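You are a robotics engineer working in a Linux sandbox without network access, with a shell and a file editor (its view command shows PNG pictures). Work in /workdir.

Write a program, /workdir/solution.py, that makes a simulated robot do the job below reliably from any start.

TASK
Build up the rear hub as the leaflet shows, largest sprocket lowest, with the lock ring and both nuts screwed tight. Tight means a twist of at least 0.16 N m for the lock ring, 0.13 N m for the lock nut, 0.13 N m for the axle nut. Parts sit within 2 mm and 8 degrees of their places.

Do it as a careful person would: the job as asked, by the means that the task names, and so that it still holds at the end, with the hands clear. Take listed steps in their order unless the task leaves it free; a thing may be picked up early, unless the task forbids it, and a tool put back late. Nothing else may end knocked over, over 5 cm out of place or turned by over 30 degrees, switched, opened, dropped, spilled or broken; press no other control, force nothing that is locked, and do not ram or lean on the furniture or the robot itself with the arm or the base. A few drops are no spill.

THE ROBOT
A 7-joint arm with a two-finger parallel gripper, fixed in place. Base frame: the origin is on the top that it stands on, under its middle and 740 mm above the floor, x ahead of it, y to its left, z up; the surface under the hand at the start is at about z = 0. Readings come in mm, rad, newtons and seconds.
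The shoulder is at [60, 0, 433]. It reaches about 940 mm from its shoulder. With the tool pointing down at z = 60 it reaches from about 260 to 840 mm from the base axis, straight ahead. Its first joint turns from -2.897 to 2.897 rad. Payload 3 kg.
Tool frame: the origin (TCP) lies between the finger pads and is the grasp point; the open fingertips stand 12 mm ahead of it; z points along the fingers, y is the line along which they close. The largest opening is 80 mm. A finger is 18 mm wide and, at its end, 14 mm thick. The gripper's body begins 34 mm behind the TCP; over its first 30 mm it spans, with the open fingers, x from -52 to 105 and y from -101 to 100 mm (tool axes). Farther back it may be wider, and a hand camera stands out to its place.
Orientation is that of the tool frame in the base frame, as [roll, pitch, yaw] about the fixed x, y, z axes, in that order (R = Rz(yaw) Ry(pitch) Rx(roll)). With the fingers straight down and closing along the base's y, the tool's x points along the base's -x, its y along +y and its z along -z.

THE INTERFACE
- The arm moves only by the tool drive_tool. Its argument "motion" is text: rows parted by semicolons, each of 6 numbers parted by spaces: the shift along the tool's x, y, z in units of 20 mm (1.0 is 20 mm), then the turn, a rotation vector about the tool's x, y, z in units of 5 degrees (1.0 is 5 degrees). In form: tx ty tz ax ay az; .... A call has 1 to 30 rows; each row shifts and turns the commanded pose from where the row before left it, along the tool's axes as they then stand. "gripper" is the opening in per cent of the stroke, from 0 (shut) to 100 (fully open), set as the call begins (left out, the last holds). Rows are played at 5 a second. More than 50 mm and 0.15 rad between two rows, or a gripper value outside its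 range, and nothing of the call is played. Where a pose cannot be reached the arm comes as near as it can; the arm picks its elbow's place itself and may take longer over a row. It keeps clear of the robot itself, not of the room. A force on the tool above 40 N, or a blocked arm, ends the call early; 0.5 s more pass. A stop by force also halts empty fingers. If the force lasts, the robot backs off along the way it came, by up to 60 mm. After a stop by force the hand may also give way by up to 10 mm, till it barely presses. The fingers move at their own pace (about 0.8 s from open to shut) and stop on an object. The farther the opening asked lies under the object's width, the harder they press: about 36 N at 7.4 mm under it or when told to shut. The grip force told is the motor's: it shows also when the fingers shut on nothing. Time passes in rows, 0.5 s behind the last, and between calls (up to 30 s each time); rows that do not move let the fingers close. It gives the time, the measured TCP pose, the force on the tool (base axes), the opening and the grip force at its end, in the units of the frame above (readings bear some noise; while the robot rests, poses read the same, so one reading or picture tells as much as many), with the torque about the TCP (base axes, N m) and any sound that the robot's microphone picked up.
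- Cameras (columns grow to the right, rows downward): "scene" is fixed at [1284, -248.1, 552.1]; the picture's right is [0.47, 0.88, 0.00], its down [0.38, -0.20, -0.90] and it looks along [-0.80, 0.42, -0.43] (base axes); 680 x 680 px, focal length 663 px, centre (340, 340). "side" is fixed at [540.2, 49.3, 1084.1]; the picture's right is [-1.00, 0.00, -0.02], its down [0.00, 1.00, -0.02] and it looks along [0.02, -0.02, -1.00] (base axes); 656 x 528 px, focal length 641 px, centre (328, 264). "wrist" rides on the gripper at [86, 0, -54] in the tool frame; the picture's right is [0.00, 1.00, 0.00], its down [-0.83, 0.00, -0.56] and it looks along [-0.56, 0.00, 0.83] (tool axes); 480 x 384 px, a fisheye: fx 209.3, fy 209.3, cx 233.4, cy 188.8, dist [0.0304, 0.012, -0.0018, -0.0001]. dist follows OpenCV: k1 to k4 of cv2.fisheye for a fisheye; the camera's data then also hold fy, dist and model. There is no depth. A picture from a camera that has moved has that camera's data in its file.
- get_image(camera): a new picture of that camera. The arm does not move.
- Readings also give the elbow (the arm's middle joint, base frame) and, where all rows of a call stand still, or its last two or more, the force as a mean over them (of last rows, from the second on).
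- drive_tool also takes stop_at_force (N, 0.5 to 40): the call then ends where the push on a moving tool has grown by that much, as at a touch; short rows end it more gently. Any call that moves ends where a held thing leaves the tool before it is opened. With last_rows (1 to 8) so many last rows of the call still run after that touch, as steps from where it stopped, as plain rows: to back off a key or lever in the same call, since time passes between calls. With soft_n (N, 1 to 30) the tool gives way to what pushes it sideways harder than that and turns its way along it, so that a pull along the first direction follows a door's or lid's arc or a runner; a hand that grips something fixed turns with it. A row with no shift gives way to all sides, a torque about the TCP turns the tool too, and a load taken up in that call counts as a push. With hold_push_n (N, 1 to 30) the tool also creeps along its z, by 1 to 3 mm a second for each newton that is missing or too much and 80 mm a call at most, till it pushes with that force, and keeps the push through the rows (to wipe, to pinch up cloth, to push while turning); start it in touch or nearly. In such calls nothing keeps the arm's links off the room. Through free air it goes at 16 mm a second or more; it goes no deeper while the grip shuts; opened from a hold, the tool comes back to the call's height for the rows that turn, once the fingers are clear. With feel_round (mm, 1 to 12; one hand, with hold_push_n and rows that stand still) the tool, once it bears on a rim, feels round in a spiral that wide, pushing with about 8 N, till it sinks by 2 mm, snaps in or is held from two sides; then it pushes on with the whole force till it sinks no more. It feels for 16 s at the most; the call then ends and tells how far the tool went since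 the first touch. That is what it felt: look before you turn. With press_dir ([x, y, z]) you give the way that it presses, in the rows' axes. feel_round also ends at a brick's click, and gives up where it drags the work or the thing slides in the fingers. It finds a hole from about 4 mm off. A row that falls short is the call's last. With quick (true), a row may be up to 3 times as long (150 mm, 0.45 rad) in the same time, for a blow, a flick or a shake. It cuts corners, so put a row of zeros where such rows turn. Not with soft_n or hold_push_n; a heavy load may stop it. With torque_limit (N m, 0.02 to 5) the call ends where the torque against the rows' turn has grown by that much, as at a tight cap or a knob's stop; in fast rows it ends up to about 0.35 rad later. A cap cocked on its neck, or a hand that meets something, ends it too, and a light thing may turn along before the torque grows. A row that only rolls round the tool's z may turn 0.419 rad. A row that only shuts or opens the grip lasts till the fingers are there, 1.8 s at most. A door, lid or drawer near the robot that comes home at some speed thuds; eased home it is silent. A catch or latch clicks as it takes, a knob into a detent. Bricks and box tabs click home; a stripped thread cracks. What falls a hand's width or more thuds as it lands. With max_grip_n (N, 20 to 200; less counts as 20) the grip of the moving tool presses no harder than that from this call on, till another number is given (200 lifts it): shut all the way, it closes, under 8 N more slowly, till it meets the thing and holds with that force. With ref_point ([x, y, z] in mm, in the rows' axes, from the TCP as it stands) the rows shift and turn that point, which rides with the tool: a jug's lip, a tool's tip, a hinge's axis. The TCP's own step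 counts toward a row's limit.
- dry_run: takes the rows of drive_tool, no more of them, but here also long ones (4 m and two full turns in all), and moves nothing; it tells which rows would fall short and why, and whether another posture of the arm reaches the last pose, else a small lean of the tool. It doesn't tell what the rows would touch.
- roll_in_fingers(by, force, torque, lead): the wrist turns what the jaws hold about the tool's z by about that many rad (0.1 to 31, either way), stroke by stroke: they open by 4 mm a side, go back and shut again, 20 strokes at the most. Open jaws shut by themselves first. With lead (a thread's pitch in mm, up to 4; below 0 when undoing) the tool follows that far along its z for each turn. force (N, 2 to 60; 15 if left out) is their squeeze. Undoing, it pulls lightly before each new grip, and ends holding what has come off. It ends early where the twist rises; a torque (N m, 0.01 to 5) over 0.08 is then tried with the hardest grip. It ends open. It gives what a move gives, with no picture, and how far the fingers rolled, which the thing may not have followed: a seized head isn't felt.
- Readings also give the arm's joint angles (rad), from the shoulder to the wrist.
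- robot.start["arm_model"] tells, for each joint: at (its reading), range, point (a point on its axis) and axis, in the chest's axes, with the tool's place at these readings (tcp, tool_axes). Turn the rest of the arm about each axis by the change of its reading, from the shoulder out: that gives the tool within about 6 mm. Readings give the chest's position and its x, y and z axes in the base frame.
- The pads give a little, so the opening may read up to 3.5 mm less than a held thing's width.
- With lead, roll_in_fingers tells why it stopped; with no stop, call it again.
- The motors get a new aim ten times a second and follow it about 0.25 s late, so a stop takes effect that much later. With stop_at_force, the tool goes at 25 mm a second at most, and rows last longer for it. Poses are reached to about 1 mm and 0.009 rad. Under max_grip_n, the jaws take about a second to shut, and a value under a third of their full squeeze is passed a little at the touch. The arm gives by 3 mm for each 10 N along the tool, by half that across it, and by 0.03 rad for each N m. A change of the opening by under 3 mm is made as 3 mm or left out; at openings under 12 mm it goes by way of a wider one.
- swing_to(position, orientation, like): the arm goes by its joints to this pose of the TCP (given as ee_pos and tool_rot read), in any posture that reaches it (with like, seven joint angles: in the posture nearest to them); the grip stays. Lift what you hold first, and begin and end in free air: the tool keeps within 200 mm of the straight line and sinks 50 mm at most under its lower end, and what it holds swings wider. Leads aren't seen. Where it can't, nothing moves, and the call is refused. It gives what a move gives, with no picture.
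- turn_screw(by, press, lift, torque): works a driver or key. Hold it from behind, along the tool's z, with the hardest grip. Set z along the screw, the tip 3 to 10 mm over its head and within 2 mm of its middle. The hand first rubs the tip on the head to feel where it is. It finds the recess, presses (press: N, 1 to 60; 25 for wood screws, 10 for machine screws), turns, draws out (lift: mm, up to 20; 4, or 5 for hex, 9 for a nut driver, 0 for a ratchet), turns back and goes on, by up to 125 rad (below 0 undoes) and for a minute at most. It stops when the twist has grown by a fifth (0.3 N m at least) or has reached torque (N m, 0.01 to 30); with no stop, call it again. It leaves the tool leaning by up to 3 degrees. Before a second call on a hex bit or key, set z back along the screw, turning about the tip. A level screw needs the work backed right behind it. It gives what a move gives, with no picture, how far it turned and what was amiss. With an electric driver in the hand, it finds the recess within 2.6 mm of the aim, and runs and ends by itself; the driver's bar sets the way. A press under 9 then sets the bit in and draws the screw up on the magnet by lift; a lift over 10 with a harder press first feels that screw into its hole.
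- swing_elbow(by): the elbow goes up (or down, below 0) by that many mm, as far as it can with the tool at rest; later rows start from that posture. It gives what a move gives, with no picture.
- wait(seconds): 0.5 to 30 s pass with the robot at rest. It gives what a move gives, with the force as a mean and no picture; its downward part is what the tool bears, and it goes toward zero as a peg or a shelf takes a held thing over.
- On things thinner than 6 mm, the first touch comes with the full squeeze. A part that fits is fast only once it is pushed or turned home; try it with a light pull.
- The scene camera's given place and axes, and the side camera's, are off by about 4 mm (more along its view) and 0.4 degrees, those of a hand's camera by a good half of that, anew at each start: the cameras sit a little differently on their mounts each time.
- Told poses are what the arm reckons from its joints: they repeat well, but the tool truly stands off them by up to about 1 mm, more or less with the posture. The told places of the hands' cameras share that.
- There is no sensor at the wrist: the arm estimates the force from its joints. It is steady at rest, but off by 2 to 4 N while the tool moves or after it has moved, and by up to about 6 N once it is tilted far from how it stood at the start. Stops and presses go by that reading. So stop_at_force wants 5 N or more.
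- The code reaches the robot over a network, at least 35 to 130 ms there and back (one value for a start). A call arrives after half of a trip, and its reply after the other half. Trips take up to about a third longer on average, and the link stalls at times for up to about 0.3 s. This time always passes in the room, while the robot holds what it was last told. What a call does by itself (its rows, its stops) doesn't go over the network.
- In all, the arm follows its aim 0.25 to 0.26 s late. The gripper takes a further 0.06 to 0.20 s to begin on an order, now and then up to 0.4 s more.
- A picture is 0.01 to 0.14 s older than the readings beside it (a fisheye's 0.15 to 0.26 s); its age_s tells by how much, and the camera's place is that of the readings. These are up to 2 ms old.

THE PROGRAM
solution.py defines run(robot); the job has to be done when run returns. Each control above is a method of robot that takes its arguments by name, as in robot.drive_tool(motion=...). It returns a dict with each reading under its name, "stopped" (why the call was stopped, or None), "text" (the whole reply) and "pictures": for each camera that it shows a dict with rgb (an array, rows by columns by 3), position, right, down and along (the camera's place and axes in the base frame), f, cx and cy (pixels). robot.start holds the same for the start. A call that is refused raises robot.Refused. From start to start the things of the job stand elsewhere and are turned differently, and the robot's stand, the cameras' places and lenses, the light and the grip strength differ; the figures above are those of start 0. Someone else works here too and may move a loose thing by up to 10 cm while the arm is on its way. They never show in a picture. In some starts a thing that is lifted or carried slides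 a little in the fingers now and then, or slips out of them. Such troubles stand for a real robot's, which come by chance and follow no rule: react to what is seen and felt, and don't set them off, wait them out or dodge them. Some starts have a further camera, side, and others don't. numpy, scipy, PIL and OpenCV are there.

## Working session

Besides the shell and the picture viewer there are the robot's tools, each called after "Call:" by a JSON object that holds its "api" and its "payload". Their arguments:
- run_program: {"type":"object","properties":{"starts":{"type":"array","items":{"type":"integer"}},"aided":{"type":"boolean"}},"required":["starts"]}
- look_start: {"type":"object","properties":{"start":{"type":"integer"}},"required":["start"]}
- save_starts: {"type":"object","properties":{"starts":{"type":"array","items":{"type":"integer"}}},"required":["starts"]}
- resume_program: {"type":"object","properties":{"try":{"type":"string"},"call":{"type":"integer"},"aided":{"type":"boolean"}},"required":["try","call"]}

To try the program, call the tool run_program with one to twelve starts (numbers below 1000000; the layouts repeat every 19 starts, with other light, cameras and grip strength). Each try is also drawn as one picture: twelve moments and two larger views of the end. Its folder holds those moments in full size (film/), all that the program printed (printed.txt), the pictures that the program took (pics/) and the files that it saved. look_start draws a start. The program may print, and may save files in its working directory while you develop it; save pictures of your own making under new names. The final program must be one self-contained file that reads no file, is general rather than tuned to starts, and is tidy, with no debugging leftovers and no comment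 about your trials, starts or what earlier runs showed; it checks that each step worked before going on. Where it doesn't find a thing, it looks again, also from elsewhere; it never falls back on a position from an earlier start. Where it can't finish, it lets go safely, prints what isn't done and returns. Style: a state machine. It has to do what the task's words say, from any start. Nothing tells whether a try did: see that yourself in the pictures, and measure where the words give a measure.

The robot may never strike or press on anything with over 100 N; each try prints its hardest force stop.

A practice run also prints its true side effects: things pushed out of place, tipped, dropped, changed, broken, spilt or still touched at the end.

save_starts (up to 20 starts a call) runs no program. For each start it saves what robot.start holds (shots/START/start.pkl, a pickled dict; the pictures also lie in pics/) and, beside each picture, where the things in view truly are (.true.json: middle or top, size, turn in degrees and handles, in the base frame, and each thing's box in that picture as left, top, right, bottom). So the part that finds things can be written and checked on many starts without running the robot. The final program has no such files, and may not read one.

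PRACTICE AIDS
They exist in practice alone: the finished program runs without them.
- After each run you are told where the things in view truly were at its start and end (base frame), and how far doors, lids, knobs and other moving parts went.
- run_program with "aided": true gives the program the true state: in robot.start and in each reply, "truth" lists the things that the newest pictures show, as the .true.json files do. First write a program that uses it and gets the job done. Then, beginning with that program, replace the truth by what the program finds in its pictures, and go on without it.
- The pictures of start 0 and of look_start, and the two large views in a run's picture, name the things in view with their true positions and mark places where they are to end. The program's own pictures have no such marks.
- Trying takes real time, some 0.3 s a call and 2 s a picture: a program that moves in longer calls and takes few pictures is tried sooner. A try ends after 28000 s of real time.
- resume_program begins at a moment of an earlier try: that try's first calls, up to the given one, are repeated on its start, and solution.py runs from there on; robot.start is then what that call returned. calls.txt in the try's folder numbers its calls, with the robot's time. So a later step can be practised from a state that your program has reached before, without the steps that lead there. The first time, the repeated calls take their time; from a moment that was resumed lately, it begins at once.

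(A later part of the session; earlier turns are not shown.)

Call:
{"api": "run_program", "payload": {"starts": [130,131,132,133,134,135,136,137,138,139,140,141], "aided": true}}

```text
start 130: the program ran to its end; ended at 1944 s after 822 calls; force stops 0; side effects: none; picture: runs/032_start130/film.png
truly, at the start (base frame, mm): spoke guard middle [343.0, -654.0, 71.0], turned 135.0 degrees; twenty-eight tooth sprocket middle [400.0, -640.0, 67.0], turned 135.0 degrees; sprocket spacer middle [154.0, -440.0, 27.0], turned 135.0 degrees; twenty-four tooth sprocket middle [387.0, -561.0, 59.0], turned 135.0 degrees; sprocket spacer middle [101.0, -387.0, 27.0], turned 135.0 degrees; twenty-one tooth sprocket middle [475.0, -592.0, 53.0], turned 135.0 degrees; sprocket spacer middle [48.0, -334.0, 27.0], turned 135.0 degrees; eighteen tooth sprocket middle [434.0, -500.0, 47.0], turned 135.0 degrees; sprocket spacer middle [207.0, -387.0, 27.0], turned 135.0 degrees; sixteen tooth sprocket middle [523.0, -544.0, 43.0], turned 135.0 degrees; sprocket spacer middle [154.0, -334.0, 27.0], turned 135.0 degrees; fourteen tooth sprocket middle [481.0, -452.0, 39.0], turned 135.0 degrees; sprocket spacer middle [101.0, -281.0, 27.0], turned 135.0 degrees; twelve tooth sprocket middle [552.0, -502.0, 35.0], turned 135.0 degrees; dust seal middle [416.0, -330.0, 10.0], turned 146.0 degrees; axle sleeve middle [45.0, -237.0, 6.0], turned -46.0 degrees
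truly, at the end (base frame, mm): spoke guard middle [286.0, -463.0, 128.0], turned -64.0 degrees; twenty-eight tooth sprocket middle [286.0, -463.0, 130.0], turned -64.0 degrees; sprocket spacer middle [286.0, -463.0, 132.0], turned 135.0 degrees; twenty-four tooth sprocket middle [286.0, -463.0, 135.0], turned -64.0 degrees; sprocket spacer middle [286.0, -463.0, 137.0], turned 134.0 degrees; twenty-one tooth sprocket middle [287.0, -463.0, 140.0], turned -64.0 degrees; sprocket spacer middle [286.0, -463.0, 142.0], turned 133.0 degrees; eighteen tooth sprocket middle [286.0, -463.0, 145.0], turned 174.0 degrees; sprocket spacer middle [287.0, -463.0, 147.0], turned 134.0 degrees; sixteen tooth sprocket middle [286.0, -463.0, 150.0], turned 134.0 degrees; sprocket spacer middle [286.0, -463.0, 152.0], turned 134.0 degrees; fourteen tooth sprocket middle [286.0, -463.0, 154.0], turned 174.0 degrees; sprocket spacer middle [286.0, -463.0, 157.0], turned 134.0 degrees; twelve tooth sprocket middle [286.0, -463.0, 159.0], turned 174.0 degrees; dust seal middle [287.0, -463.0, 173.0], turned 86.0 degrees; axle sleeve middle [286.0, -463.0, 182.0], turned 150.0 degrees
drops ['14 tooth sprocket', '18 tooth sprocket', '24 tooth sprocket'] aside lock nut shove
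The hub is built up.
stack 20 real 5670

start 131: the program ran to its end; ended at 1916 s after 809 calls; force stops 0; side effects: none; picture: runs/032_start131/film.png
truly, at the start (base frame, mm): spoke guard middle [30.0, 345.0, 71.0], turned 90.0 degrees; twenty-eight tooth sprocket middle [80.0, 315.0, 67.0], turned 90.0 degrees; sprocket spacer middle [47.0, 630.0, 27.0], turned 90.0 degrees; twenty-four tooth sprocket middle [127.0, 380.0, 59.0], turned 90.0 degrees; sprocket spacer middle [47.0, 705.0, 27.0], turned 90.0 degrees; twenty-one tooth sprocket middle [167.0, 295.0, 53.0], turned 90.0 degrees; sprocket spacer middle [47.0, 780.0, 27.0], turned 90.0 degrees; eighteen tooth sprocket middle [203.0, 390.0, 47.0], turned 90.0 degrees; sprocket spacer middle [122.0, 630.0, 27.0], turned 90.0 degrees; sixteen tooth sprocket middle [235.0, 295.0, 43.0], turned 90.0 degrees; sprocket spacer middle [122.0, 705.0, 27.0], turned 90.0 degrees; fourteen tooth sprocket middle [270.0, 390.0, 39.0], turned 90.0 degrees; sprocket spacer middle [122.0, 780.0, 27.0], turned 90.0 degrees; twelve tooth sprocket middle [285.0, 305.0, 35.0], turned 90.0 degrees; dust seal middle [200.0, 705.0, 13.0], turned 90.0 degrees; axle sleeve middle [269.0, 556.0, 15.0], turned -170.0 degrees
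truly, at the end (base frame, mm): spoke guard middle [125.0, 520.0, 128.0], turned 150.0 degrees; twenty-eight tooth sprocket middle [125.0, 520.0, 130.0], turned -70.0 degrees; sprocket spacer middle [126.0, 520.0, 132.0], turned 90.0 degrees; twenty-four tooth sprocket middle [125.0, 520.0, 135.0], turned -110.0 degrees; sprocket spacer middle [125.0, 520.0, 137.0], turned 90.0 degrees; twenty-one tooth sprocket middle [125.0, 520.0, 140.0], turned 171.0 degrees; sprocket spacer middle [125.0, 520.0, 142.0], turned 89.0 degrees; eighteen tooth sprocket middle [125.0, 520.0, 145.0], turned 50.0 degrees; sprocket spacer middle [125.0, 520.0, 147.0], turned 89.0 degrees; sixteen tooth sprocket middle [125.0, 520.0, 149.0], turned 90.0 degrees; sprocket spacer middle [125.0, 520.0, 152.0], turned 90.0 degrees; fourteen tooth sprocket middle [125.0, 520.0, 154.0], turned 50.0 degrees; sprocket spacer middle [125.0, 520.0, 157.0], turned 91.0 degrees; twelve tooth sprocket middle [125.0, 520.0, 159.0], turned 130.0 degrees; dust seal middle [125.0, 520.0, 173.0], turned 1.0 degrees; axle sleeve middle [126.0, 520.0, 182.0], turned 101.0 degrees
drops ['14 tooth sprocket', 'spacer 5', 'spoke guard'] aside shove lock nut
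The hub is built up.
stack 20 real 5427

start 132: the program ran to its end; ended at 940 s after 481 calls; force stops 0; side effects: none; picture: runs/032_start132/film.png
truly, at the start (base frame, mm): spoke guard middle [345.0, 170.0, 71.0], turned 0.0 degrees; twenty-eight tooth sprocket middle [315.0, 120.0, 67.0], turned 0.0 degrees; sprocket spacer middle [630.0, 153.0, 27.0], turned 0.0 degrees; twenty-four tooth sprocket middle [380.0, 73.0, 59.0], turned 0.0 degrees; sprocket spacer middle [705.0, 153.0, 27.0], turned 0.0 degrees; twenty-one tooth sprocket middle [295.0, 33.0, 53.0], turned 0.0 degrees; sprocket spacer middle [780.0, 153.0, 27.0], turned 0.0 degrees; eighteen tooth sprocket middle [390.0, -3.0, 47.0], turned 0.0 degrees; sprocket spacer middle [630.0, 78.0, 27.0], turned 0.0 degrees; sixteen tooth sprocket middle [295.0, -35.0, 43.0], turned 0.0 degrees; sprocket spacer middle [705.0, 78.0, 27.0], turned 0.0 degrees; fourteen tooth sprocket middle [390.0, -70.0, 39.0], turned 0.0 degrees; sprocket spacer middle [780.0, 78.0, 27.0], turned 0.0 degrees; twelve tooth sprocket middle [305.0, -85.0, 35.0], turned 0.0 degrees; dust seal middle [524.0, -91.0, 13.0], turned -106.0 degrees; axle sleeve middle [809.0, 114.0, 15.0], turned -22.0 degrees
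truly, at the end (base frame, mm): spoke guard middle [520.0, 75.0, 128.0], turned 40.0 degrees; twenty-eight tooth sprocket middle [520.0, 75.0, 130.0], turned 120.0 degrees; sprocket spacer middle [523.0, 69.0, 157.0], turned 10.0 degrees; twenty-four tooth sprocket middle [380.0, 72.0, 59.0], turned 0.0 degrees; sprocket spacer middle [705.0, 153.0, 27.0], turned 0.0 degrees; twenty-one tooth sprocket middle [295.0, 33.0, 53.0], turned 0.0 degrees; sprocket spacer middle [780.0, 153.0, 27.0], turned 0.0 degrees; eighteen tooth sprocket middle [390.0, -3.0, 47.0], turned 0.0 degrees; sprocket spacer middle [630.0, 78.0, 27.0], turned 0.0 degrees; sixteen tooth sprocket middle [295.0, -35.0, 43.0], turned 0.0 degrees; sprocket spacer middle [705.0, 78.0, 27.0], turned 0.0 degrees; fourteen tooth sprocket middle [390.0, -70.0, 39.0], turned 0.0 degrees; sprocket spacer middle [780.0, 78.0, 27.0], turned 0.0 degrees; twelve tooth sprocket middle [305.0, -85.0, 35.0], turned 0.0 degrees; dust seal middle [524.0, -91.0, 13.0], turned -106.0 degrees; axle sleeve middle [809.0, 114.0, 15.0], turned -22.0 degrees
drops ['16 tooth sprocket', 'spacer 1', 'spoke guard'] aside lock ring shove
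Not fitted: spacer 1, 24 tooth sprocket, spacer 2, 21 tooth sprocket, spacer 3, 18 tooth sprocket, spacer 4, 16 tooth sprocket, spacer 5, 14 tooth sprocket, spacer 6, 12 tooth sprocket, lock ring, dust seal, axle sleeve, lock nut, washer, axle nut (the spacer 1 is nowhere to be seen).
stack 2 real 2815

start 133: the program ran to its end; ended at 2081 s after 907 calls; force stops 0; side effects: none; picture: runs/032_start133/film.png
truly, at the start (base frame, mm): spoke guard middle [345.0, 170.0, 71.0], turned 0.0 degrees; twenty-eight tooth sprocket middle [315.0, 120.0, 67.0], turned 0.0 degrees; sprocket spacer middle [630.0, 153.0, 27.0], turned 0.0 degrees; twenty-four tooth sprocket middle [380.0, 73.0, 59.0], turned 0.0 degrees; sprocket spacer middle [705.0, 153.0, 27.0], turned 0.0 degrees; twenty-one tooth sprocket middle [295.0, 33.0, 53.0], turned 0.0 degrees; sprocket spacer middle [780.0, 153.0, 27.0], turned 0.0 degrees; eighteen tooth sprocket middle [390.0, -3.0, 47.0], turned 0.0 degrees; sprocket spacer middle [630.0, 78.0, 27.0], turned 0.0 degrees; sixteen tooth sprocket middle [295.0, -35.0, 43.0], turned 0.0 degrees; sprocket spacer middle [705.0, 78.0, 27.0], turned 0.0 degrees; fourteen tooth sprocket middle [390.0, -70.0, 39.0], turned 0.0 degrees; sprocket spacer middle [780.0, 78.0, 27.0], turned 0.0 degrees; twelve tooth sprocket middle [305.0, -85.0, 35.0], turned 0.0 degrees; dust seal middle [679.0, -109.0, 11.0], turned -9.0 degrees; axle sleeve middle [723.0, -113.0, 10.0], turned 45.0 degrees
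truly, at the end (base frame, mm): spoke guard middle [519.0, 75.0, 128.0], turned 40.0 degrees; twenty-eight tooth sprocket middle [519.0, 75.0, 130.0], turned 40.0 degrees; sprocket spacer middle [520.0, 75.0, 132.0], turned -1.0 degrees; twenty-four tooth sprocket middle [519.0, 75.0, 135.0], turned 80.0 degrees; sprocket spacer middle [520.0, 75.0, 137.0], turned 0.0 degrees; twenty-one tooth sprocket middle [519.0, 75.0, 140.0], turned 81.0 degrees; sprocket spacer middle [520.0, 75.0, 142.0], turned 2.0 degrees; eighteen tooth sprocket middle [520.0, 75.0, 145.0], turned 41.0 degrees; sprocket spacer middle [520.0, 75.0, 147.0], turned 1.0 degrees; sixteen tooth sprocket middle [519.0, 75.0, 149.0], turned 0.0 degrees; sprocket spacer middle [519.0, 75.0, 152.0], turned 0.0 degrees; fourteen tooth sprocket middle [519.0, 75.0, 154.0], turned 40.0 degrees; sprocket spacer middle [519.0, 75.0, 157.0], turned 0.0 degrees; twelve tooth sprocket middle [519.0, 75.0, 159.0], turned 40.0 degrees; dust seal middle [519.0, 75.0, 173.0], turned 83.0 degrees; axle sleeve middle [519.0, 74.0, 182.0], turned 135.0 degrees
drops ['18 tooth sprocket', '24 tooth sprocket', 'spacer 4'] aside axle sleeve shove
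The hub is built up.
stack 20 real 6088

start 134: the program ran to its end; ended at 714 s after 389 calls; force stops 0; side effects: none; picture: runs/032_start134/film.png
truly, at the start (base frame, mm): spoke guard middle [345.0, 170.0, 71.0], turned 0.0 degrees; twenty-eight tooth sprocket middle [315.0, 120.0, 67.0], turned 0.0 degrees; sprocket spacer middle [630.0, 153.0, 27.0], turned 0.0 degrees; twenty-four tooth sprocket middle [380.0, 73.0, 59.0], turned 0.0 degrees; sprocket spacer middle [705.0, 153.0, 27.0], turned 0.0 degrees; twenty-one tooth sprocket middle [295.0, 33.0, 53.0], turned 0.0 degrees; sprocket spacer middle [780.0, 153.0, 27.0], turned 0.0 degrees; eighteen tooth sprocket middle [390.0, -3.0, 47.0], turned 0.0 degrees; sprocket spacer middle [630.0, 78.0, 27.0], turned 0.0 degrees; sixteen tooth sprocket middle [295.0, -35.0, 43.0], turned 0.0 degrees; sprocket spacer middle [705.0, 78.0, 27.0], turned 0.0 degrees; fourteen tooth sprocket middle [390.0, -70.0, 39.0], turned 0.0 degrees; sprocket spacer middle [780.0, 78.0, 27.0], turned 0.0 degrees; twelve tooth sprocket middle [305.0, -85.0, 35.0], turned 0.0 degrees; dust seal middle [688.0, 15.0, 13.0], turned -174.0 degrees; axle sleeve middle [775.0, 0.0, 15.0], turned 0.0 degrees
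truly, at the end (base frame, mm): spoke guard middle [520.0, 75.0, 128.0], turned 40.0 degrees; twenty-eight tooth sprocket middle [520.0, 75.0, 130.0], turned 39.0 degrees; sprocket spacer middle [520.0, 74.0, 132.0], turned 0.0 degrees; twenty-four tooth sprocket middle [520.0, 75.0, 135.0], turned 79.0 degrees; sprocket spacer middle [524.0, 74.0, 156.0], turned -2.0 degrees; twenty-one tooth sprocket middle [295.0, 33.0, 53.0], turned 0.0 degrees; sprocket spacer middle [780.0, 153.0, 27.0], turned 0.0 degrees; eighteen tooth sprocket middle [390.0, -3.0, 47.0], turned 0.0 degrees; sprocket spacer middle [630.0, 78.0, 27.0], turned 0.0 degrees; sixteen tooth sprocket middle [295.0, -35.0, 43.0], turned 0.0 degrees; sprocket spacer middle [705.0, 78.0, 27.0], turned 0.0 degrees; fourteen tooth sprocket middle [390.0, -70.0, 39.0], turned 0.0 degrees; sprocket spacer middle [780.0, 78.0, 27.0], turned 0.0 degrees; twelve tooth sprocket middle [305.0, -85.0, 35.0], turned 0.0 degrees; dust seal middle [688.0, 15.0, 13.0], turned -174.0 degrees; axle sleeve middle [775.0, 0.0, 15.0], turned 0.0 degrees
drops ['12 tooth sprocket', '14 tooth sprocket', 'spacer 2'] aside dust seal shove
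Not fitted: spacer 2, 21 tooth sprocket, spacer 3, 18 tooth sprocket, spacer 4, 16 tooth sprocket, spacer 5, 14 tooth sprocket, spacer 6, 12 tooth sprocket, lock ring, dust seal, axle sleeve, lock nut, washer, axle nut (the spacer 2 is nowhere to be seen).
stack 4 real 2034

start 135: the program ran to its end; ended at 2904 s after 1230 calls; force stops 0; side effects: none; picture: runs/032_start135/film.png
truly, at the start (base frame, mm): spoke guard middle [345.0, 170.0, 71.0], turned 0.0 degrees; twenty-eight tooth sprocket middle [315.0, 120.0, 67.0], turned 0.0 degrees; sprocket spacer middle [630.0, 153.0, 27.0], turned 0.0 degrees; twenty-four tooth sprocket middle [380.0, 73.0, 59.0], turned 0.0 degrees; sprocket spacer middle [705.0, 153.0, 27.0], turned 0.0 degrees; twenty-one tooth sprocket middle [295.0, 33.0, 53.0], turned 0.0 degrees; sprocket spacer middle [780.0, 153.0, 27.0], turned 0.0 degrees; eighteen tooth sprocket middle [390.0, -3.0, 47.0], turned 0.0 degrees; sprocket spacer middle [630.0, 78.0, 27.0], turned 0.0 degrees; sixteen tooth sprocket middle [295.0, -35.0, 43.0], turned 0.0 degrees; sprocket spacer middle [705.0, 78.0, 27.0], turned 0.0 degrees; fourteen tooth sprocket middle [390.0, -70.0, 39.0], turned 0.0 degrees; sprocket spacer middle [780.0, 78.0, 27.0], turned 0.0 degrees; twelve tooth sprocket middle [305.0, -85.0, 35.0], turned 0.0 degrees; dust seal middle [750.0, -115.0, 9.0], turned 169.0 degrees; axle sleeve middle [748.0, 95.0, 15.0], turned -16.0 degrees
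truly, at the end (base frame, mm): spoke guard middle [520.0, 74.0, 128.0], turned 41.0 degrees; twenty-eight tooth sprocket middle [520.0, 74.0, 130.0], turned 1.0 degrees; sprocket spacer middle [520.0, 74.0, 132.0], turned 120.0 degrees; twenty-four tooth sprocket middle [520.0, 74.0, 135.0], turned 40.0 degrees; sprocket spacer middle [520.0, 74.0, 137.0], turned -1.0 degrees; twenty-one tooth sprocket middle [520.0, 74.0, 140.0], turned 80.0 degrees; sprocket spacer middle [520.0, 74.0, 142.0], turned -55.0 degrees; eighteen tooth sprocket middle [520.0, 74.0, 145.0], turned 40.0 degrees; sprocket spacer middle [520.0, 75.0, 147.0], turned 0.0 degrees; sixteen tooth sprocket middle [520.0, 75.0, 150.0], turned 160.0 degrees; sprocket spacer middle [520.0, 75.0, 152.0], turned 70.0 degrees; fourteen tooth sprocket middle [519.0, 74.0, 154.0], turned 0.0 degrees; sprocket spacer middle [520.0, 74.0, 157.0], turned -1.0 degrees; twelve tooth sprocket middle [520.0, 75.0, 159.0], turned 40.0 degrees; dust seal middle [520.0, 75.0, 173.0], turned -101.0 degrees; axle sleeve middle [520.0, 74.0, 182.0], turned -105.0 degrees
drops ['14 tooth sprocket', '18 tooth sprocket', 'spacer 1'] aside 28 tooth sprocket shove
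The hub is built up.
stack 20 real 7196

start 136: the program ran to its end; ended at 2085 s after 841 calls; force stops 0; side effects: none; picture: runs/032_start136/film.png
truly, at the start (base frame, mm): spoke guard middle [345.0, 170.0, 71.0], turned 0.0 degrees; twenty-eight tooth sprocket middle [315.0, 120.0, 67.0], turned 0.0 degrees; sprocket spacer middle [630.0, 153.0, 27.0], turned 0.0 degrees; twenty-four tooth sprocket middle [380.0, 73.0, 59.0], turned 0.0 degrees; sprocket spacer middle [705.0, 153.0, 27.0], turned 0.0 degrees; twenty-one tooth sprocket middle [295.0, 33.0, 53.0], turned 0.0 degrees; sprocket spacer middle [780.0, 153.0, 27.0], turned 0.0 degrees; eighteen tooth sprocket middle [390.0, -3.0, 47.0], turned 0.0 degrees; sprocket spacer middle [630.0, 78.0, 27.0], turned 0.0 degrees; sixteen tooth sprocket middle [295.0, -35.0, 43.0], turned 0.0 degrees; sprocket spacer middle [705.0, 78.0, 27.0], turned 0.0 degrees; fourteen tooth sprocket middle [390.0, -70.0, 39.0], turned 0.0 degrees; sprocket spacer middle [780.0, 78.0, 27.0], turned 0.0 degrees; twelve tooth sprocket middle [305.0, -85.0, 35.0], turned 0.0 degrees; dust seal middle [674.0, -119.0, 4.0], turned -174.0 degrees; axle sleeve middle [527.0, -88.0, 15.0], turned -154.0 degrees
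truly, at the end (base frame, mm): spoke guard middle [520.0, 74.0, 128.0], turned 40.0 degrees; twenty-eight tooth sprocket middle [520.0, 74.0, 130.0], turned 40.0 degrees; sprocket spacer middle [520.0, 74.0, 132.0], turned 0.0 degrees; twenty-four tooth sprocket middle [520.0, 74.0, 135.0], turned 40.0 degrees; sprocket spacer middle [520.0, 74.0, 137.0], turned -2.0 degrees; twenty-one tooth sprocket middle [520.0, 75.0, 140.0], turned 80.0 degrees; sprocket spacer middle [520.0, 74.0, 142.0], turned -7.0 degrees; eighteen tooth sprocket middle [520.0, 75.0, 145.0], turned 40.0 degrees; sprocket spacer middle [520.0, 75.0, 147.0], turned 0.0 degrees; sixteen tooth sprocket middle [520.0, 75.0, 150.0], turned 1.0 degrees; sprocket spacer middle [520.0, 75.0, 152.0], turned 1.0 degrees; fourteen tooth sprocket middle [520.0, 74.0, 154.0], turned 40.0 degrees; sprocket spacer middle [520.0, 75.0, 157.0], turned 0.0 degrees; twelve tooth sprocket middle [520.0, 74.0, 159.0], turned 40.0 degrees; dust seal middle [520.0, 74.0, 173.0], turned -82.0 degrees; axle sleeve middle [521.0, 74.0, 182.0], turned -63.0 degrees
drops ['14 tooth sprocket', '16 tooth sprocket', 'spacer 3'] aside shove lock ring
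The hub is built up.
stack 20 real 5974

start 137: the program ran to its end; ended at 1774 s after 825 calls; force stops 0; side effects: none; picture: runs/032_start137/film.png
truly, at the start (base frame, mm): spoke guard middle [379.0, -619.0, 71.0], turned 135.0 degrees; twenty-eight tooth sprocket middle [435.0, -604.0, 67.0], turned 135.0 degrees; sprocket spacer middle [189.0, -405.0, 27.0], turned 135.0 degrees; twenty-four tooth sprocket middle [422.0, -525.0, 59.0], turned 135.0 degrees; sprocket spacer middle [136.0, -352.0, 27.0], turned 135.0 degrees; twenty-one tooth sprocket middle [511.0, -557.0, 53.0], turned 135.0 degrees; sprocket spacer middle [83.0, -299.0, 27.0], turned 135.0 degrees; eighteen tooth sprocket middle [469.0, -464.0, 47.0], turned 135.0 degrees; sprocket spacer middle [242.0, -352.0, 27.0], turned 135.0 degrees; sixteen tooth sprocket middle [559.0, -509.0, 43.0], turned 135.0 degrees; sprocket spacer middle [189.0, -299.0, 27.0], turned 135.0 degrees; fourteen tooth sprocket middle [516.0, -417.0, 39.0], turned 135.0 degrees; sprocket spacer middle [136.0, -246.0, 27.0], turned 135.0 degrees; twelve tooth sprocket middle [587.0, -466.0, 35.0], turned 135.0 degrees; dust seal middle [432.0, -279.0, 12.0], turned -26.0 degrees; axle sleeve middle [39.0, -293.0, 15.0], turned -175.0 degrees
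truly, at the end (base frame, mm): spoke guard middle [322.0, -427.0, 128.0], turned -63.0 degrees; twenty-eight tooth sprocket middle [322.0, -428.0, 130.0], turned -65.0 degrees; sprocket spacer middle [322.0, -428.0, 132.0], turned 135.0 degrees; twenty-four tooth sprocket middle [322.0, -428.0, 135.0], turned -66.0 degrees; sprocket spacer middle [322.0, -428.0, 137.0], turned 134.0 degrees; twenty-one tooth sprocket middle [322.0, -428.0, 140.0], turned -25.0 degrees; sprocket spacer middle [322.0, -428.0, 142.0], turned 135.0 degrees; eighteen tooth sprocket middle [322.0, -428.0, 145.0], turned 176.0 degrees; sprocket spacer middle [322.0, -428.0, 147.0], turned 135.0 degrees; sixteen tooth sprocket middle [322.0, -428.0, 150.0], turned -105.0 degrees; sprocket spacer middle [322.0, -428.0, 152.0], turned 137.0 degrees; fourteen tooth sprocket middle [322.0, -428.0, 154.0], turned 175.0 degrees; sprocket spacer middle [322.0, -428.0, 157.0], turned 134.0 degrees; twelve tooth sprocket middle [322.0, -428.0, 159.0], turned 175.0 degrees; dust seal middle [421.0, -358.0, 13.0], turned 66.0 degrees; axle sleeve middle [39.0, -293.0, 15.0], turned -175.0 degrees
drops ['12 tooth sprocket', '21 tooth sprocket', '28 tooth sprocket'] aside shove lock nut
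Not fitted: dust seal, axle sleeve, lock nut, washer, axle nut (out of reach).
stack 15 real 4452

start 138: the program ran to its end; ended at 1958 s after 826 calls; force stops 0; side effects: none; picture: runs/032_start138/film.png
truly, at the start (base frame, mm): spoke guard middle [343.0, -654.0, 71.0], turned 135.0 degrees; twenty-eight tooth sprocket middle [400.0, -640.0, 67.0], turned 135.0 degrees; sprocket spacer middle [154.0, -440.0, 27.0], turned 135.0 degrees; twenty-four tooth sprocket middle [387.0, -561.0, 59.0], turned 135.0 degrees; sprocket spacer middle [101.0, -387.0, 27.0], turned 135.0 degrees; twenty-one tooth sprocket middle [475.0, -592.0, 53.0], turned 135.0 degrees; sprocket spacer middle [48.0, -334.0, 27.0], turned 135.0 degrees; eighteen tooth sprocket middle [434.0, -500.0, 47.0], turned 135.0 degrees; sprocket spacer middle [207.0, -387.0, 27.0], turned 135.0 degrees; sixteen tooth sprocket middle [523.0, -544.0, 43.0], turned 135.0 degrees; sprocket spacer middle [154.0, -334.0, 27.0], turned 135.0 degrees; fourteen tooth sprocket middle [481.0, -452.0, 39.0], turned 135.0 degrees; sprocket spacer middle [101.0, -281.0, 27.0], turned 135.0 degrees; twelve tooth sprocket middle [552.0, -502.0, 35.0], turned 135.0 degrees; dust seal middle [209.0, -279.0, 13.0], turned 135.0 degrees; axle sleeve middle [429.0, -336.0, 6.0], turned -129.0 degrees
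truly, at the end (base frame, mm): spoke guard middle [286.0, -463.0, 128.0], turned -65.0 degrees; twenty-eight tooth sprocket middle [286.0, -463.0, 130.0], turned -65.0 degrees; sprocket spacer middle [286.0, -463.0, 132.0], turned 115.0 degrees; twenty-four tooth sprocket middle [286.0, -463.0, 135.0], turned -64.0 degrees; sprocket spacer middle [286.0, -463.0, 137.0], turned 135.0 degrees; twenty-one tooth sprocket middle [286.0, -463.0, 140.0], turned -65.0 degrees; sprocket spacer middle [286.0, -463.0, 142.0], turned 132.0 degrees; eighteen tooth sprocket middle [286.0, -463.0, 145.0], turned 175.0 degrees; sprocket spacer middle [286.0, -463.0, 147.0], turned 135.0 degrees; sixteen tooth sprocket middle [286.0, -463.0, 149.0], turned -105.0 degrees; sprocket spacer middle [286.0, -463.0, 152.0], turned 135.0 degrees; fourteen tooth sprocket middle [286.0, -463.0, 154.0], turned 175.0 degrees; sprocket spacer middle [286.0, -463.0, 157.0], turned 134.0 degrees; twelve tooth sprocket middle [286.0, -463.0, 159.0], turned 175.0 degrees; dust seal middle [286.0, -463.0, 173.0], turned -111.0 degrees; axle sleeve middle [287.0, -463.0, 182.0], turned -59.0 degrees
drops ['21 tooth sprocket', '24 tooth sprocket', 'spacer 5'] aside dust seal shove
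The hub is built up.
stack 20 real 5272

start 139: the program ran to its end; ended at 858 s after 317 calls; force stops 0; side effects: none; picture: runs/032_start139/film.png
truly, at the start (base frame, mm): spoke guard middle [655.0, -220.0, 71.0], turned -180.0 degrees; twenty-eight tooth sprocket middle [685.0, -170.0, 67.0], turned -180.0 degrees; sprocket spacer middle [370.0, -203.0, 27.0], turned -180.0 degrees; twenty-four tooth sprocket middle [620.0, -123.0, 59.0], turned -180.0 degrees; sprocket spacer middle [295.0, -203.0, 27.0], turned -180.0 degrees; twenty-one tooth sprocket middle [705.0, -83.0, 53.0], turned -180.0 degrees; sprocket spacer middle [220.0, -203.0, 27.0], turned -180.0 degrees; eighteen tooth sprocket middle [610.0, -47.0, 47.0], turned -180.0 degrees; sprocket spacer middle [370.0, -128.0, 27.0], turned -180.0 degrees; sixteen tooth sprocket middle [705.0, -15.0, 43.0], turned 180.0 degrees; sprocket spacer middle [295.0, -128.0, 27.0], turned -180.0 degrees; fourteen tooth sprocket middle [610.0, 20.0, 39.0], turned -180.0 degrees; sprocket spacer middle [220.0, -128.0, 27.0], turned -180.0 degrees; twelve tooth sprocket middle [695.0, 35.0, 35.0], turned -180.0 degrees; dust seal middle [403.0, 42.0, 13.0], turned 92.0 degrees; axle sleeve middle [168.0, -230.0, 8.0], turned -92.0 degrees
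truly, at the end (base frame, mm): spoke guard middle [474.0, -122.0, 156.0], turned -96.0 degrees; twenty-eight tooth sprocket middle [685.0, -170.0, 67.0], turned 180.0 degrees; sprocket spacer middle [370.0, -203.0, 27.0], turned 180.0 degrees; twenty-four tooth sprocket middle [620.0, -123.0, 59.0], turned 180.0 degrees; sprocket spacer middle [295.0, -203.0, 27.0], turned 180.0 degrees; twenty-one tooth sprocket middle [705.0, -83.0, 53.0], turned 180.0 degrees; sprocket spacer middle [220.0, -203.0, 27.0], turned 180.0 degrees; eighteen tooth sprocket middle [610.0, -47.0, 47.0], turned 180.0 degrees; sprocket spacer middle [370.0, -128.0, 27.0], turned 180.0 degrees; sixteen tooth sprocket middle [705.0, -15.0, 43.0], turned 180.0 degrees; sprocket spacer middle [295.0, -128.0, 27.0], turned 180.0 degrees; fourteen tooth sprocket middle [610.0, 20.0, 39.0], turned 180.0 degrees; sprocket spacer middle [220.0, -128.0, 27.0], turned 180.0 degrees; twelve tooth sprocket middle [695.0, 35.0, 35.0], turned 180.0 degrees; dust seal middle [403.0, 42.0, 13.0], turned 92.0 degrees; axle sleeve middle [168.0, -230.0, 8.0], turned -92.0 degrees
drops ['14 tooth sprocket', 'spacer 4', 'spoke guard'] aside shove lock nut
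Not fitted: spoke guard, 28 tooth sprocket, spacer 1, 24 tooth sprocket, spacer 2, 21 tooth sprocket, spacer 3, 18 tooth sprocket, spacer 4, 16 tooth sprocket, spacer 5, 14 tooth sprocket, spacer 6, 12 tooth sprocket, lock ring, dust seal, axle sleeve, lock nut, washer, axle nut (the spoke guard is nowhere to be seen).
stack 0 real 3102

start 140: the program ran to its end; ended at 974 s after 489 calls; force stops 0; side effects: none; picture: runs/032_start140/film.png
truly, at the start (base frame, mm): spoke guard middle [379.0, -619.0, 71.0], turned 135.0 degrees; twenty-eight tooth sprocket middle [435.0, -604.0, 67.0], turned 135.0 degrees; sprocket spacer middle [189.0, -405.0, 27.0], turned 135.0 degrees; twenty-four tooth sprocket middle [422.0, -525.0, 59.0], turned 135.0 degrees; sprocket spacer middle [136.0, -352.0, 27.0], turned 135.0 degrees; twenty-one tooth sprocket middle [511.0, -557.0, 53.0], turned 135.0 degrees; sprocket spacer middle [83.0, -299.0, 27.0], turned 135.0 degrees; eighteen tooth sprocket middle [469.0, -464.0, 47.0], turned 135.0 degrees; sprocket spacer middle [242.0, -352.0, 27.0], turned 135.0 degrees; sixteen tooth sprocket middle [559.0, -509.0, 43.0], turned 135.0 degrees; sprocket spacer middle [189.0, -299.0, 27.0], turned 135.0 degrees; fourteen tooth sprocket middle [516.0, -417.0, 39.0], turned 135.0 degrees; sprocket spacer middle [136.0, -246.0, 27.0], turned 135.0 degrees; twelve tooth sprocket middle [587.0, -466.0, 35.0], turned 135.0 degrees; dust seal middle [70.0, -213.0, 4.0], turned -148.0 degrees; axle sleeve middle [476.0, -363.0, 15.0], turned 23.0 degrees
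truly, at the end (base frame, mm): spoke guard middle [322.0, -428.0, 128.0], turned -64.0 degrees; twenty-eight tooth sprocket middle [322.0, -428.0, 130.0], turned -65.0 degrees; sprocket spacer middle [322.0, -428.0, 132.0], turned 135.0 degrees; twenty-four tooth sprocket middle [322.0, -428.0, 135.0], turned -66.0 degrees; sprocket spacer middle [326.0, -426.0, 157.0], turned 130.0 degrees; twenty-one tooth sprocket middle [511.0, -557.0, 53.0], turned 135.0 degrees; sprocket spacer middle [83.0, -299.0, 27.0], turned 135.0 degrees; eighteen tooth sprocket middle [469.0, -464.0, 47.0], turned 135.0 degrees; sprocket spacer middle [242.0, -352.0, 27.0], turned 135.0 degrees; sixteen tooth sprocket middle [559.0, -509.0, 43.0], turned 135.0 degrees; sprocket spacer middle [189.0, -299.0, 27.0], turned 135.0 degrees; fourteen tooth sprocket middle [516.0, -417.0, 39.0], turned 135.0 degrees; sprocket spacer middle [136.0, -246.0, 27.0], turned 135.0 degrees; twelve tooth sprocket middle [587.0, -466.0, 35.0], turned 135.0 degrees; dust seal middle [70.0, -213.0, 4.0], turned -148.0 degrees; axle sleeve middle [476.0, -363.0, 15.0], turned 23.0 degrees
drops ['28 tooth sprocket', 'spacer 2', 'spoke guard'] aside shove axle sleeve
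Not fitted: spacer 2, 21 tooth sprocket, spacer 3, 18 tooth sprocket, spacer 4, 16 tooth sprocket, spacer 5, 14 tooth sprocket, spacer 6, 12 tooth sprocket, lock ring, dust seal, axle sleeve, lock nut, washer, axle nut (the spacer 2 is nowhere to be seen).
stack 4 real 2880

start 141: the program ran to its end; ended at 2178 s after 945 calls; force stops 0; side effects: none; picture: runs/032_start141/film.png
truly, at the start (base frame, mm): spoke guard middle [414.0, -583.0, 71.0], turned 135.0 degrees; twenty-eight tooth sprocket middle [470.0, -569.0, 67.0], turned 135.0 degrees; sprocket spacer middle [224.0, -370.0, 27.0], turned 135.0 degrees; twenty-four tooth sprocket middle [458.0, -490.0, 59.0], turned 135.0 degrees; sprocket spacer middle [171.0, -317.0, 27.0], turned 135.0 degrees; twenty-one tooth sprocket middle [546.0, -522.0, 53.0], turned 135.0 degrees; sprocket spacer middle [118.0, -264.0, 27.0], turned 135.0 degrees; eighteen tooth sprocket middle [504.0, -429.0, 47.0], turned 135.0 degrees; sprocket spacer middle [277.0, -317.0, 27.0], turned 135.0 degrees; sixteen tooth sprocket middle [594.0, -474.0, 43.0], turned 135.0 degrees; sprocket spacer middle [224.0, -264.0, 27.0], turned 135.0 degrees; fourteen tooth sprocket middle [552.0, -382.0, 39.0], turned 135.0 degrees; sprocket spacer middle [171.0, -211.0, 27.0], turned 135.0 degrees; twelve tooth sprocket middle [622.0, -431.0, 35.0], turned 135.0 degrees; dust seal middle [406.0, -181.0, 11.0], turned -130.0 degrees; axle sleeve middle [451.0, -223.0, 9.0], turned 134.0 degrees
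truly, at the end (base frame, mm): spoke guard middle [357.0, -393.0, 128.0], turned -6.0 degrees; twenty-eight tooth sprocket middle [357.0, -393.0, 130.0], turned -65.0 degrees; sprocket spacer middle [357.0, -393.0, 132.0], turned 126.0 degrees; twenty-four tooth sprocket middle [357.0, -392.0, 135.0], turned -25.0 degrees; sprocket spacer middle [357.0, -392.0, 137.0], turned 133.0 degrees; twenty-one tooth sprocket middle [357.0, -392.0, 140.0], turned -66.0 degrees; sprocket spacer middle [357.0, -393.0, 142.0], turned 132.0 degrees; eighteen tooth sprocket middle [357.0, -392.0, 145.0], turned 174.0 degrees; sprocket spacer middle [357.0, -393.0, 147.0], turned 135.0 degrees; sixteen tooth sprocket middle [357.0, -392.0, 149.0], turned 135.0 degrees; sprocket spacer middle [357.0, -393.0, 152.0], turned 134.0 degrees; fourteen tooth sprocket middle [357.0, -392.0, 154.0], turned 174.0 degrees; sprocket spacer middle [357.0, -393.0, 157.0], turned 135.0 degrees; twelve tooth sprocket middle [357.0, -393.0, 159.0], turned 175.0 degrees; dust seal middle [356.0, -393.0, 173.0], turned 167.0 degrees; axle sleeve middle [356.0, -393.0, 182.0], turned 151.0 degrees
drops ['12 tooth sprocket', '24 tooth sprocket', 'spacer 1'] aside shove lock ring
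The hub is built up.
stack 20 real 6025
```

```bash
cd /workdir; python dev/flow.py 032 | cut -c1-330; grep -c CLASH runs/032*/log.txt | grep -v ":0"
```

```text
# 032_start130
  24 tooth : pp tp DROP TF  tp
  18 tooth : tc tr DROP pd
  14 tooth : tc tr DROP TF  tr [c458 does not go on] tr
# 032_start131
  spoke gua: pp tp DROP TF  tp
  spacer 5: ts tr DROP pd
  14 tooth : tc tr DROP TF  tr
  lock nut: s [c675 offers no grip] s tu TS UP tu on sc
# 032_start132
  spoke gua: pp tp DROP TF  tp
  28 tooth : pp [c97 SLIP] sd (0.66 z43 t35) TF  SLOT sd (0.47 z67 t88) pp tp
  spacer 1: ts tr DROP s scan s scan s scan s scan [c339 is nowhere to be seen] s scan [c354 is nowhere to be seen] s scan [c369 is nowhere to be seen] s scan [c384 is nowhere to be seen] s scan [c399 is nowhere to be seen] s scan [c414 is nowhere to be seen] s scan [c429 is nowhere to be seen] s scan [c444 is nowhere to be seen
# 032_start133
  24 tooth : pp tp DROP TF  tp
  18 tooth : tc tr DROP
  spacer 4: ts tr DROP
  16 tooth : tc tr [c379 does not go on] tr pd
  dust seal: tu TS UP tu [c651 is not in the hand] s scan s tu on
# 032_start134
  spacer 2: ts tr DROP s scan s scan s scan s scan [c233 is nowhere to be seen] s scan [c248 is nowhere to be seen] s scan [c263 is nowhere to be seen] s scan [c278 is nowhere to be seen] s scan [c293 is nowhere to be seen] s scan [c308 is nowhere to be seen] s scan [c323 is nowhere to be seen] pd [c342 is not on its splines] s 
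# 032_start135
  28 tooth : pp sd (0.62 z21 t10) TF touch [c86 SLIP] sd (0.64 z19 t9) TF  [c119 SLIP] sd (0.62 z18 t8) TF  UP sd (0.65 z30 t0) TF  [c179 SLIP] sd (0.71 z29 t0) TF  [c204 SLIP] sd (0.68 z30 t0) TF  UP sd (0.69 z10 t0) TF touch UP sd (0.65 z30 t1) TF  SLOT sd (0.49 z67 t90) pp tp
  spacer 1: ts tr DROP TF  UP s TF  tr pd
  spacer 3: ts [c556 is not where it was] TF  tr
  18 tooth : tc tr DROP pd [c637 is not on its splines] TF  tr
  spacer 5: ts [c734 is not where it was] s scan s TF touch UP s TF  tr
  14 tooth : tc tr DROP TF  tr
# 032_start136
  spacer 3: ts tr DROP TF  tr
  16 tooth : tc tr DROP pd
  14 tooth : tc tr DROP TF  tr
  lock ring: s scan s [c538 offers no grip] s scan s tu TS UP tu on sc
# 032_start137
  28 tooth : pp tp DROP sd (0.21 z217 t6) sd (0.14 z220 t3) sd (0.41 z218 t8) TF  [c145 the fingers have missed] TF  tp
  21 tooth : pp tp DROP TF  tp
  12 tooth : tc tr DROP pd
  dust seal: tu TS UP [c674 out of reach] UP [c680 out of reach] UP [c684 out of reach] UP [c688 out of reach] UP [c692 out of reach] s scan s tu TS UP [c767 out of reach] UP [c772 out of reach] UP [c777 out of reach] UP [c781 out of reach] UP [c785 out of reach] s tu TS UP [c817 out of reach]
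# 032_start138
  24 tooth : pp tp DROP TF  tp
  21 tooth : pp tp DROP TF  tp
  spacer 5: ts tr DROP pd
# 032_start139
  spoke gua: pp tp DROP sd (0.21 z71 t87) sd (0.15 z74 t53) sd (0.12 z67 t63) sd (0.19 z72 t82) sd (0.13 z6 t25) sd (0.22 z70 t84) sd (0.16 z12 t4) sd (0.18 z15 t18) sd (0.12 z79 t85) sd [c170 is nowhere to be seen] sd [c185 is nowhere to be seen] sd [c202 is nowhere to be seen] sd [c219 is nowhere to be seen] sd [c237 is nowher
# 032_start140
  spoke gua: pp tp DROP TF  tp
  28 tooth : pp tp DROP TF  tp
  spacer 2: ts tr DROP pd [c262 is not on its splines] s scan s scan s scan s scan [c344 is nowhere to be seen] s scan [c362 is nowhere to be seen] s scan [c379 is nowhere to be seen] s scan [c396 is nowhere to be seen] s scan [c413 is nowhere to be seen] s scan [c430 is nowhere to be seen] s scan [c448 is nowhere to be seen] s 
# 032_start141
  spacer 1: ts tr DROP pd pd [c134 is not on its splines] TF  tr
  24 tooth : pp tp DROP TF  tp
  12 tooth : tc tr DROP TF  tr
  lock ring: s scan s [c614 offers no grip] s tu TS UP tu on sc
runs/032_start130/log.txt:1
runs/032_start135/log.txt:1
runs/032_start136/log.txt:1
runs/032_start141/log.txt:1
```

```bash
cd /workdir && for s in 132 134 140 139; do echo "# $s"; awk '/DROP (spacer|spoke)/{n=0;buf=""} {if(n<16){buf=buf"\n"$0};n++} END{print buf}' runs/032_start$s/log.txt | grep -v "hub x" | cut -c1-190; done; echo; awk '/== take_slanted dust/{f=1} f{print; n++} n>22{exit}' runs/032_start137/log.txt | cut -c1-200
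```

```text
# 132

 492.9 c267 DROP spacer 1 
 492.9 c267 TROUBLE dropped on purpose 
 492.9 c267 == recover spacer 1 real 1193 cpu 183 
 497.5 c271   pic 44 wrist TRUE-guess [ 3.43 -5.9  24.13] z 157 yaw 10 (guess -0.3) tilt 48 db [ 0.38 -0.12 -0.36] 
 497.5 c271 overview 0.33 [-0.72  0.93  0.  ] 
 497.5 c271 == locate spacer 1 real 1259 cpu 197 
 512.7 c273   pic 45 wrist TRUE-guess [ 3.43 -5.9  24.13] z 157 yaw 10 (guess -0.3) tilt 48 db [ 0.46  0.13 -0.09] 
 515.7 c275   pic 46 wrist TRUE-guess [ 3.32 -6.14 24.36] z 157 yaw 10 (guess -0.5) tilt 48 db [ 0.35 -0.02 -0.13] 
 518.4 c277   pic 47 wrist TRUE-guess [ 3.32 -6.14 24.36] z 157 yaw 10 (guess -0.5) tilt 48 db [ 0.43  0.05 -0.61] 
 518.4 c277 seat x[ 0.58 -0.39 -1.66  9.95  1.2   0.  ] err[0.1  0.11 0.37 1.48 1.63 1.5 ] score 0.36 sup 146 [0.31 0.34 0.35 0.35 0.36 0.36 0.35 0.33 0.26 0.2  0.17]  #40
 518.4 c277 fit spacer 1 0.46 x[ 1.45 -3.76 -3.14  3.03  3.21  0.  ] err[0.07 0.07 0.23 0.92 0.97 3.  ] score 0.46 sup 216 of 33 [0.46 0.45 0.45 0.45]  #41
 518.4 c277 fit spacer 1 0.45 x[ 0.02 -0.03 -0.03  0.23  0.04  0.  ] err[0.07 0.07 0.22 0.82 0.86 2.  ] score 0.45 sup 224 of 1 []  #42
# 134

 239.7 c167 DROP spacer 2 
 239.7 c167 TROUBLE dropped on purpose 
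 239.7 c167 == recover spacer 2 real 427 cpu 48 
 244.2 c171   pic 36 wrist TRUE-guess [ 0.03 -1.03 -5.94] z 132 yaw 0 (guess -0.3) tilt 0 db [ 0.15 -0.21  0.42] 
 244.2 c171 overview 0.39 [-0.29  0.39 -0.  ] 
 244.2 c171 == locate spacer 2 real 433 cpu 49 
 246.6 c173   pic 37 wrist TRUE-guess [ 0.03 -1.03 -5.94] z 132 yaw 0 (guess -0.3) tilt 0 db [ 0.28 -0.21 -0.01] 
 249.7 c175   pic 38 wrist TRUE-guess [-0.43 -0.94 -5.3 ] z 132 yaw 0 (guess -0.6) tilt 0 db [ 0.01 -0.5  -0.26] 
 251.9 c177   pic 39 wrist TRUE-guess [-0.43 -0.94 -5.3 ] z 132 yaw 0 (guess -0.6) tilt 0 db [-0.16 -0.47  0.45] 
 251.9 c177 seat x[ 0.63 -0.57 -2.63 -5.21 13.23 -0.  ] err[0.1  0.11 0.28 1.44 1.12 1.5 ] score 0.40 sup 155 [0.34 0.36 0.37 0.37 0.4  0.28 0.29 0.29 0.21 0.19]  #40
 251.9 c177 fit spacer 2 0.52 x[ 3.49 -0.99 -3.66 -1.35 18.62  0.02] err[0.09 0.07 0.21 0.96 0.79 2.99] score 0.52 sup 240 of 33 [0.51 0.5  0.5  0.49]  #41
 251.9 c177 fit spacer 2 0.50 x[ 0.06  0.02  0.42  0.02  3.14 -0.01] err[0.07 0.07 0.19 0.69 0.64 2.  ] score 0.50 sup 270 of 1 []  #42
# 140

 463.9 c241 DROP spacer 2 
 463.9 c241 TROUBLE dropped on purpose 
 463.9 c241 == recover spacer 2 real 1228 cpu 184 
 468.6 c245   pic 51 wrist TRUE-guess [ 0.81 -0.47 -5.88] z 132 yaw 135 (guess 133.8) tilt 0 db [-0.1  -0.    0.07] 
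 468.6 c245 overview 0.30 [ 0.45 -0.31  0.  ] 
 468.6 c245 == locate spacer 2 real 1304 cpu 197 
 483.1 c247   pic 52 wrist TRUE-guess [ 0.81 -0.47 -5.88] z 132 yaw 135 (guess 133.8) tilt 0 db [ 0.03 -0.34 -0.01] 
 487.3 c250   pic 53 wrist TRUE-guess [ 0.77 -0.64 -5.5 ] z 132 yaw 135 (guess 133.9) tilt 0 db [-0.04 -0.3   0.18] 
 491.7 c254   pic 54 wrist TRUE-guess [ 0.77 -0.64 -5.5 ] z 132 yaw 135 (guess 133.9) tilt 0 db [ 0.06 -0.19  0.04] 
 491.7 c254 seat x[-0.75 -1.06 -1.41 11.63  5.3  -0.  ] err[0.09 0.09 0.33 1.22 1.28 1.5 ] score 0.43 sup 177 [0.29 0.31 0.42 0.43 0.43 0.32 0.32 0.27 0.22 0.18]  #53
 491.7 c254 fit spacer 2 0.56 x[-0.55 -2.74 -0.41  7.21  7.01 -0.  ] err[0.08 0.07 0.16 0.51 0.71 3.  ] score 0.56 sup 283 of 33 [0.56 0.55 0.52 0.49]  #54
 491.7 c254 fit spacer 2 0.56 x[ 0.01 -0.01  0.01  0.16  0.18 -0.  ] err[0.07 0.08 0.16 0.45 0.64 2.  ] score 0.56 sup 296 of 1 []  #55
 491.7 c254 == press_down spacer 2 real 1390 cpu 212 
# 139

  61.3 c37 DROP spoke guard 
  61.3 c37 TROUBLE dropped on purpose 
  61.3 c37 == recover spoke guard real 130 cpu 20 
  67.9 c42   pic 13 wrist TRUE-guess [-2.77 -5.52 27.42] z 157 yaw -22 (guess 179.8) tilt 50 db [ 0.1  -0.2   0.16] 
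  67.9 c42 overview 0.27 [0.38 0.21 0.  ] 
  67.9 c42 == locate spoke guard real 159 cpu 29 
  77.8 c44   pic 14 wrist TRUE-guess [-2.77 -5.52 27.42] z 157 yaw -22 (guess 179.8) tilt 50 db [ 0.17 -0.27  0.09] 
  82.0 c46   pic 15 wrist TRUE-guess [-2.52 -5.4  28.83] z 157 yaw -22 (guess 179.8) tilt 50 db [-0.02 -0.43 -0.02] 
  84.6 c48   pic 16 wrist TRUE-guess [-2.52 -5.4  28.83] z 157 yaw -22 (guess 179.8) tilt 50 db [-0.08 -0.17  0.12] 
  84.6 c48 seat x[ 0.29  0.02  0.26 -1.55  7.98 -0.19] err[0.11 0.13 0.29 0.45 0.39 0.23] score 0.12 sup 107 [0.09 0.12 0.11 0.1  0.11 0.11 0.1  0.1  0.1  0.08 0.1  0.08 0.1 ]  #9
  84.6 c48 fit spoke guard 0.14 x[-0.53 -1.36  2.33  4.41 -3.63 -0.43] err[0.12 0.15 0.18 0.2  0.26 0.33] score 0.14 sup 97 of 99 [0.13 0.12 0.12 0.12]  #10
  84.6 c48 fit spoke guard 0.14 x[ 0.16  0.02  0.   -0.15  0.43 -0.52] err[0.08 0.1  0.11 0.13 0.17 0.22] score 0.14 sup 227 of 3 [0.14 0.13]  #11
  84.6 c48 == search_disc spoke guard real 309 cpu 67 

1416.7 c658 == take_slanted dust seal real 3922 cpu 571 
1440.0 c668   pic 140 wrist TRUE-guess [1.49 0.43 1.45] z 11 yaw -25 (guess -6.2) tilt 35 db [-0.16  0.12 -0.01] 
1441.4 c670   pic 141 wrist TRUE-guess [1.49 0.43 1.45] z 11 yaw -25 (guess -6.2) tilt 35 db [-0.26  0.09  0.2 ] 
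1441.4 c670 fit dust seal 0.38 x[ 0.37  0.29 -1.47  3.95  0.79  0.  ] err[0.25 0.45 0.1  0.49 0.72 0.01] score 0.38 sup 68 of 1 []  #196
1444.8 c672 settle [ 0.05 -0.38  0.25] 0.20 
1446.3 c673 gripped 26.40 4.50 [ 6.95  0.31 11.84] 
1447.7 c674 == stand_up dust seal real 3954 cpu 581 
1447.7 c674 TROUBLE out of reach 
1447.7 c674 == recover dust seal real 3955 cpu 582 
1449.7 c676   pic 142 wrist TRUE-guess [0.63 0.16 0.48] z 71 yaw -25 (guess -5.9) tilt 32 db [ 0.55  0.35 -0.05] 
1449.7 c676 held x[-0.    0.46 -0.25  0.35 -1.24 -0.    0.03] err[0.28 0.26 0.27 0.86 0.83 0.01 0.02] score 0.32 sup 45 [ 6.95  0.46 11.59]  #197
1449.7 c676 wide x[ 0.95  0.48 -1.06  0.41 -3.48 -0.    0.05] err[1.03 0.24 0.91 0.83 0.73 0.01 0.02] score 0.34 sup 48 [ 7.9   0.48 10.78]  #198
1455.2 c680   pic 143 wrist TRUE-guess [0.8  0.8  0.09] z 270 yaw -25 (guess -20.4) tilt 79 db [ 0.17  0.48 -0.05] 
1455.2 c680 overview 0.17 [-0.13  0.45  0.  ] 
1455.2 c680 == carry dust seal real 3967 cpu 584 
1455.2 c680 == stand_up dust seal real 3967 cpu 584 
1455.2 c680 TROUBLE out of reach 
1455.2 c680 == recover dust seal real 3968 cpu 585 
1457.8 c682   pic 144 wrist TRUE-guess [0.69 0.79 0.01] z 270 yaw -25 (guess -20.3) tilt 79 db [ 0.16  0.61 -0.02] 
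1457.8 c682 held x[ 0.05  0.82 -0.06  0.2  -1.39 -0.    0.04] err[0.28 0.23 0.27 0.85 0.75 0.01 0.02] score 0.35 sup 50 [ 6.99  0.82 11.53]  #199
1457.8 c682 wide x[ 0.76  0.74 -0.71  0.15 -1.9  -0.    0.04] err[1.03 0.23 0.91 0.85 0.8  0.01 0.02] score 0.35 sup 51 [ 7.71  0.74 10.88]  #200
1459.7 c684   pic 145 wrist TRUE-guess [-0.03  0.78  0.25] z 270 yaw -25 (guess -19.9) tilt 79 db [0.04 0.18 0.33] 
1459.7 c684 overview 0.16 [1.86 3.56 0.  ] 
```

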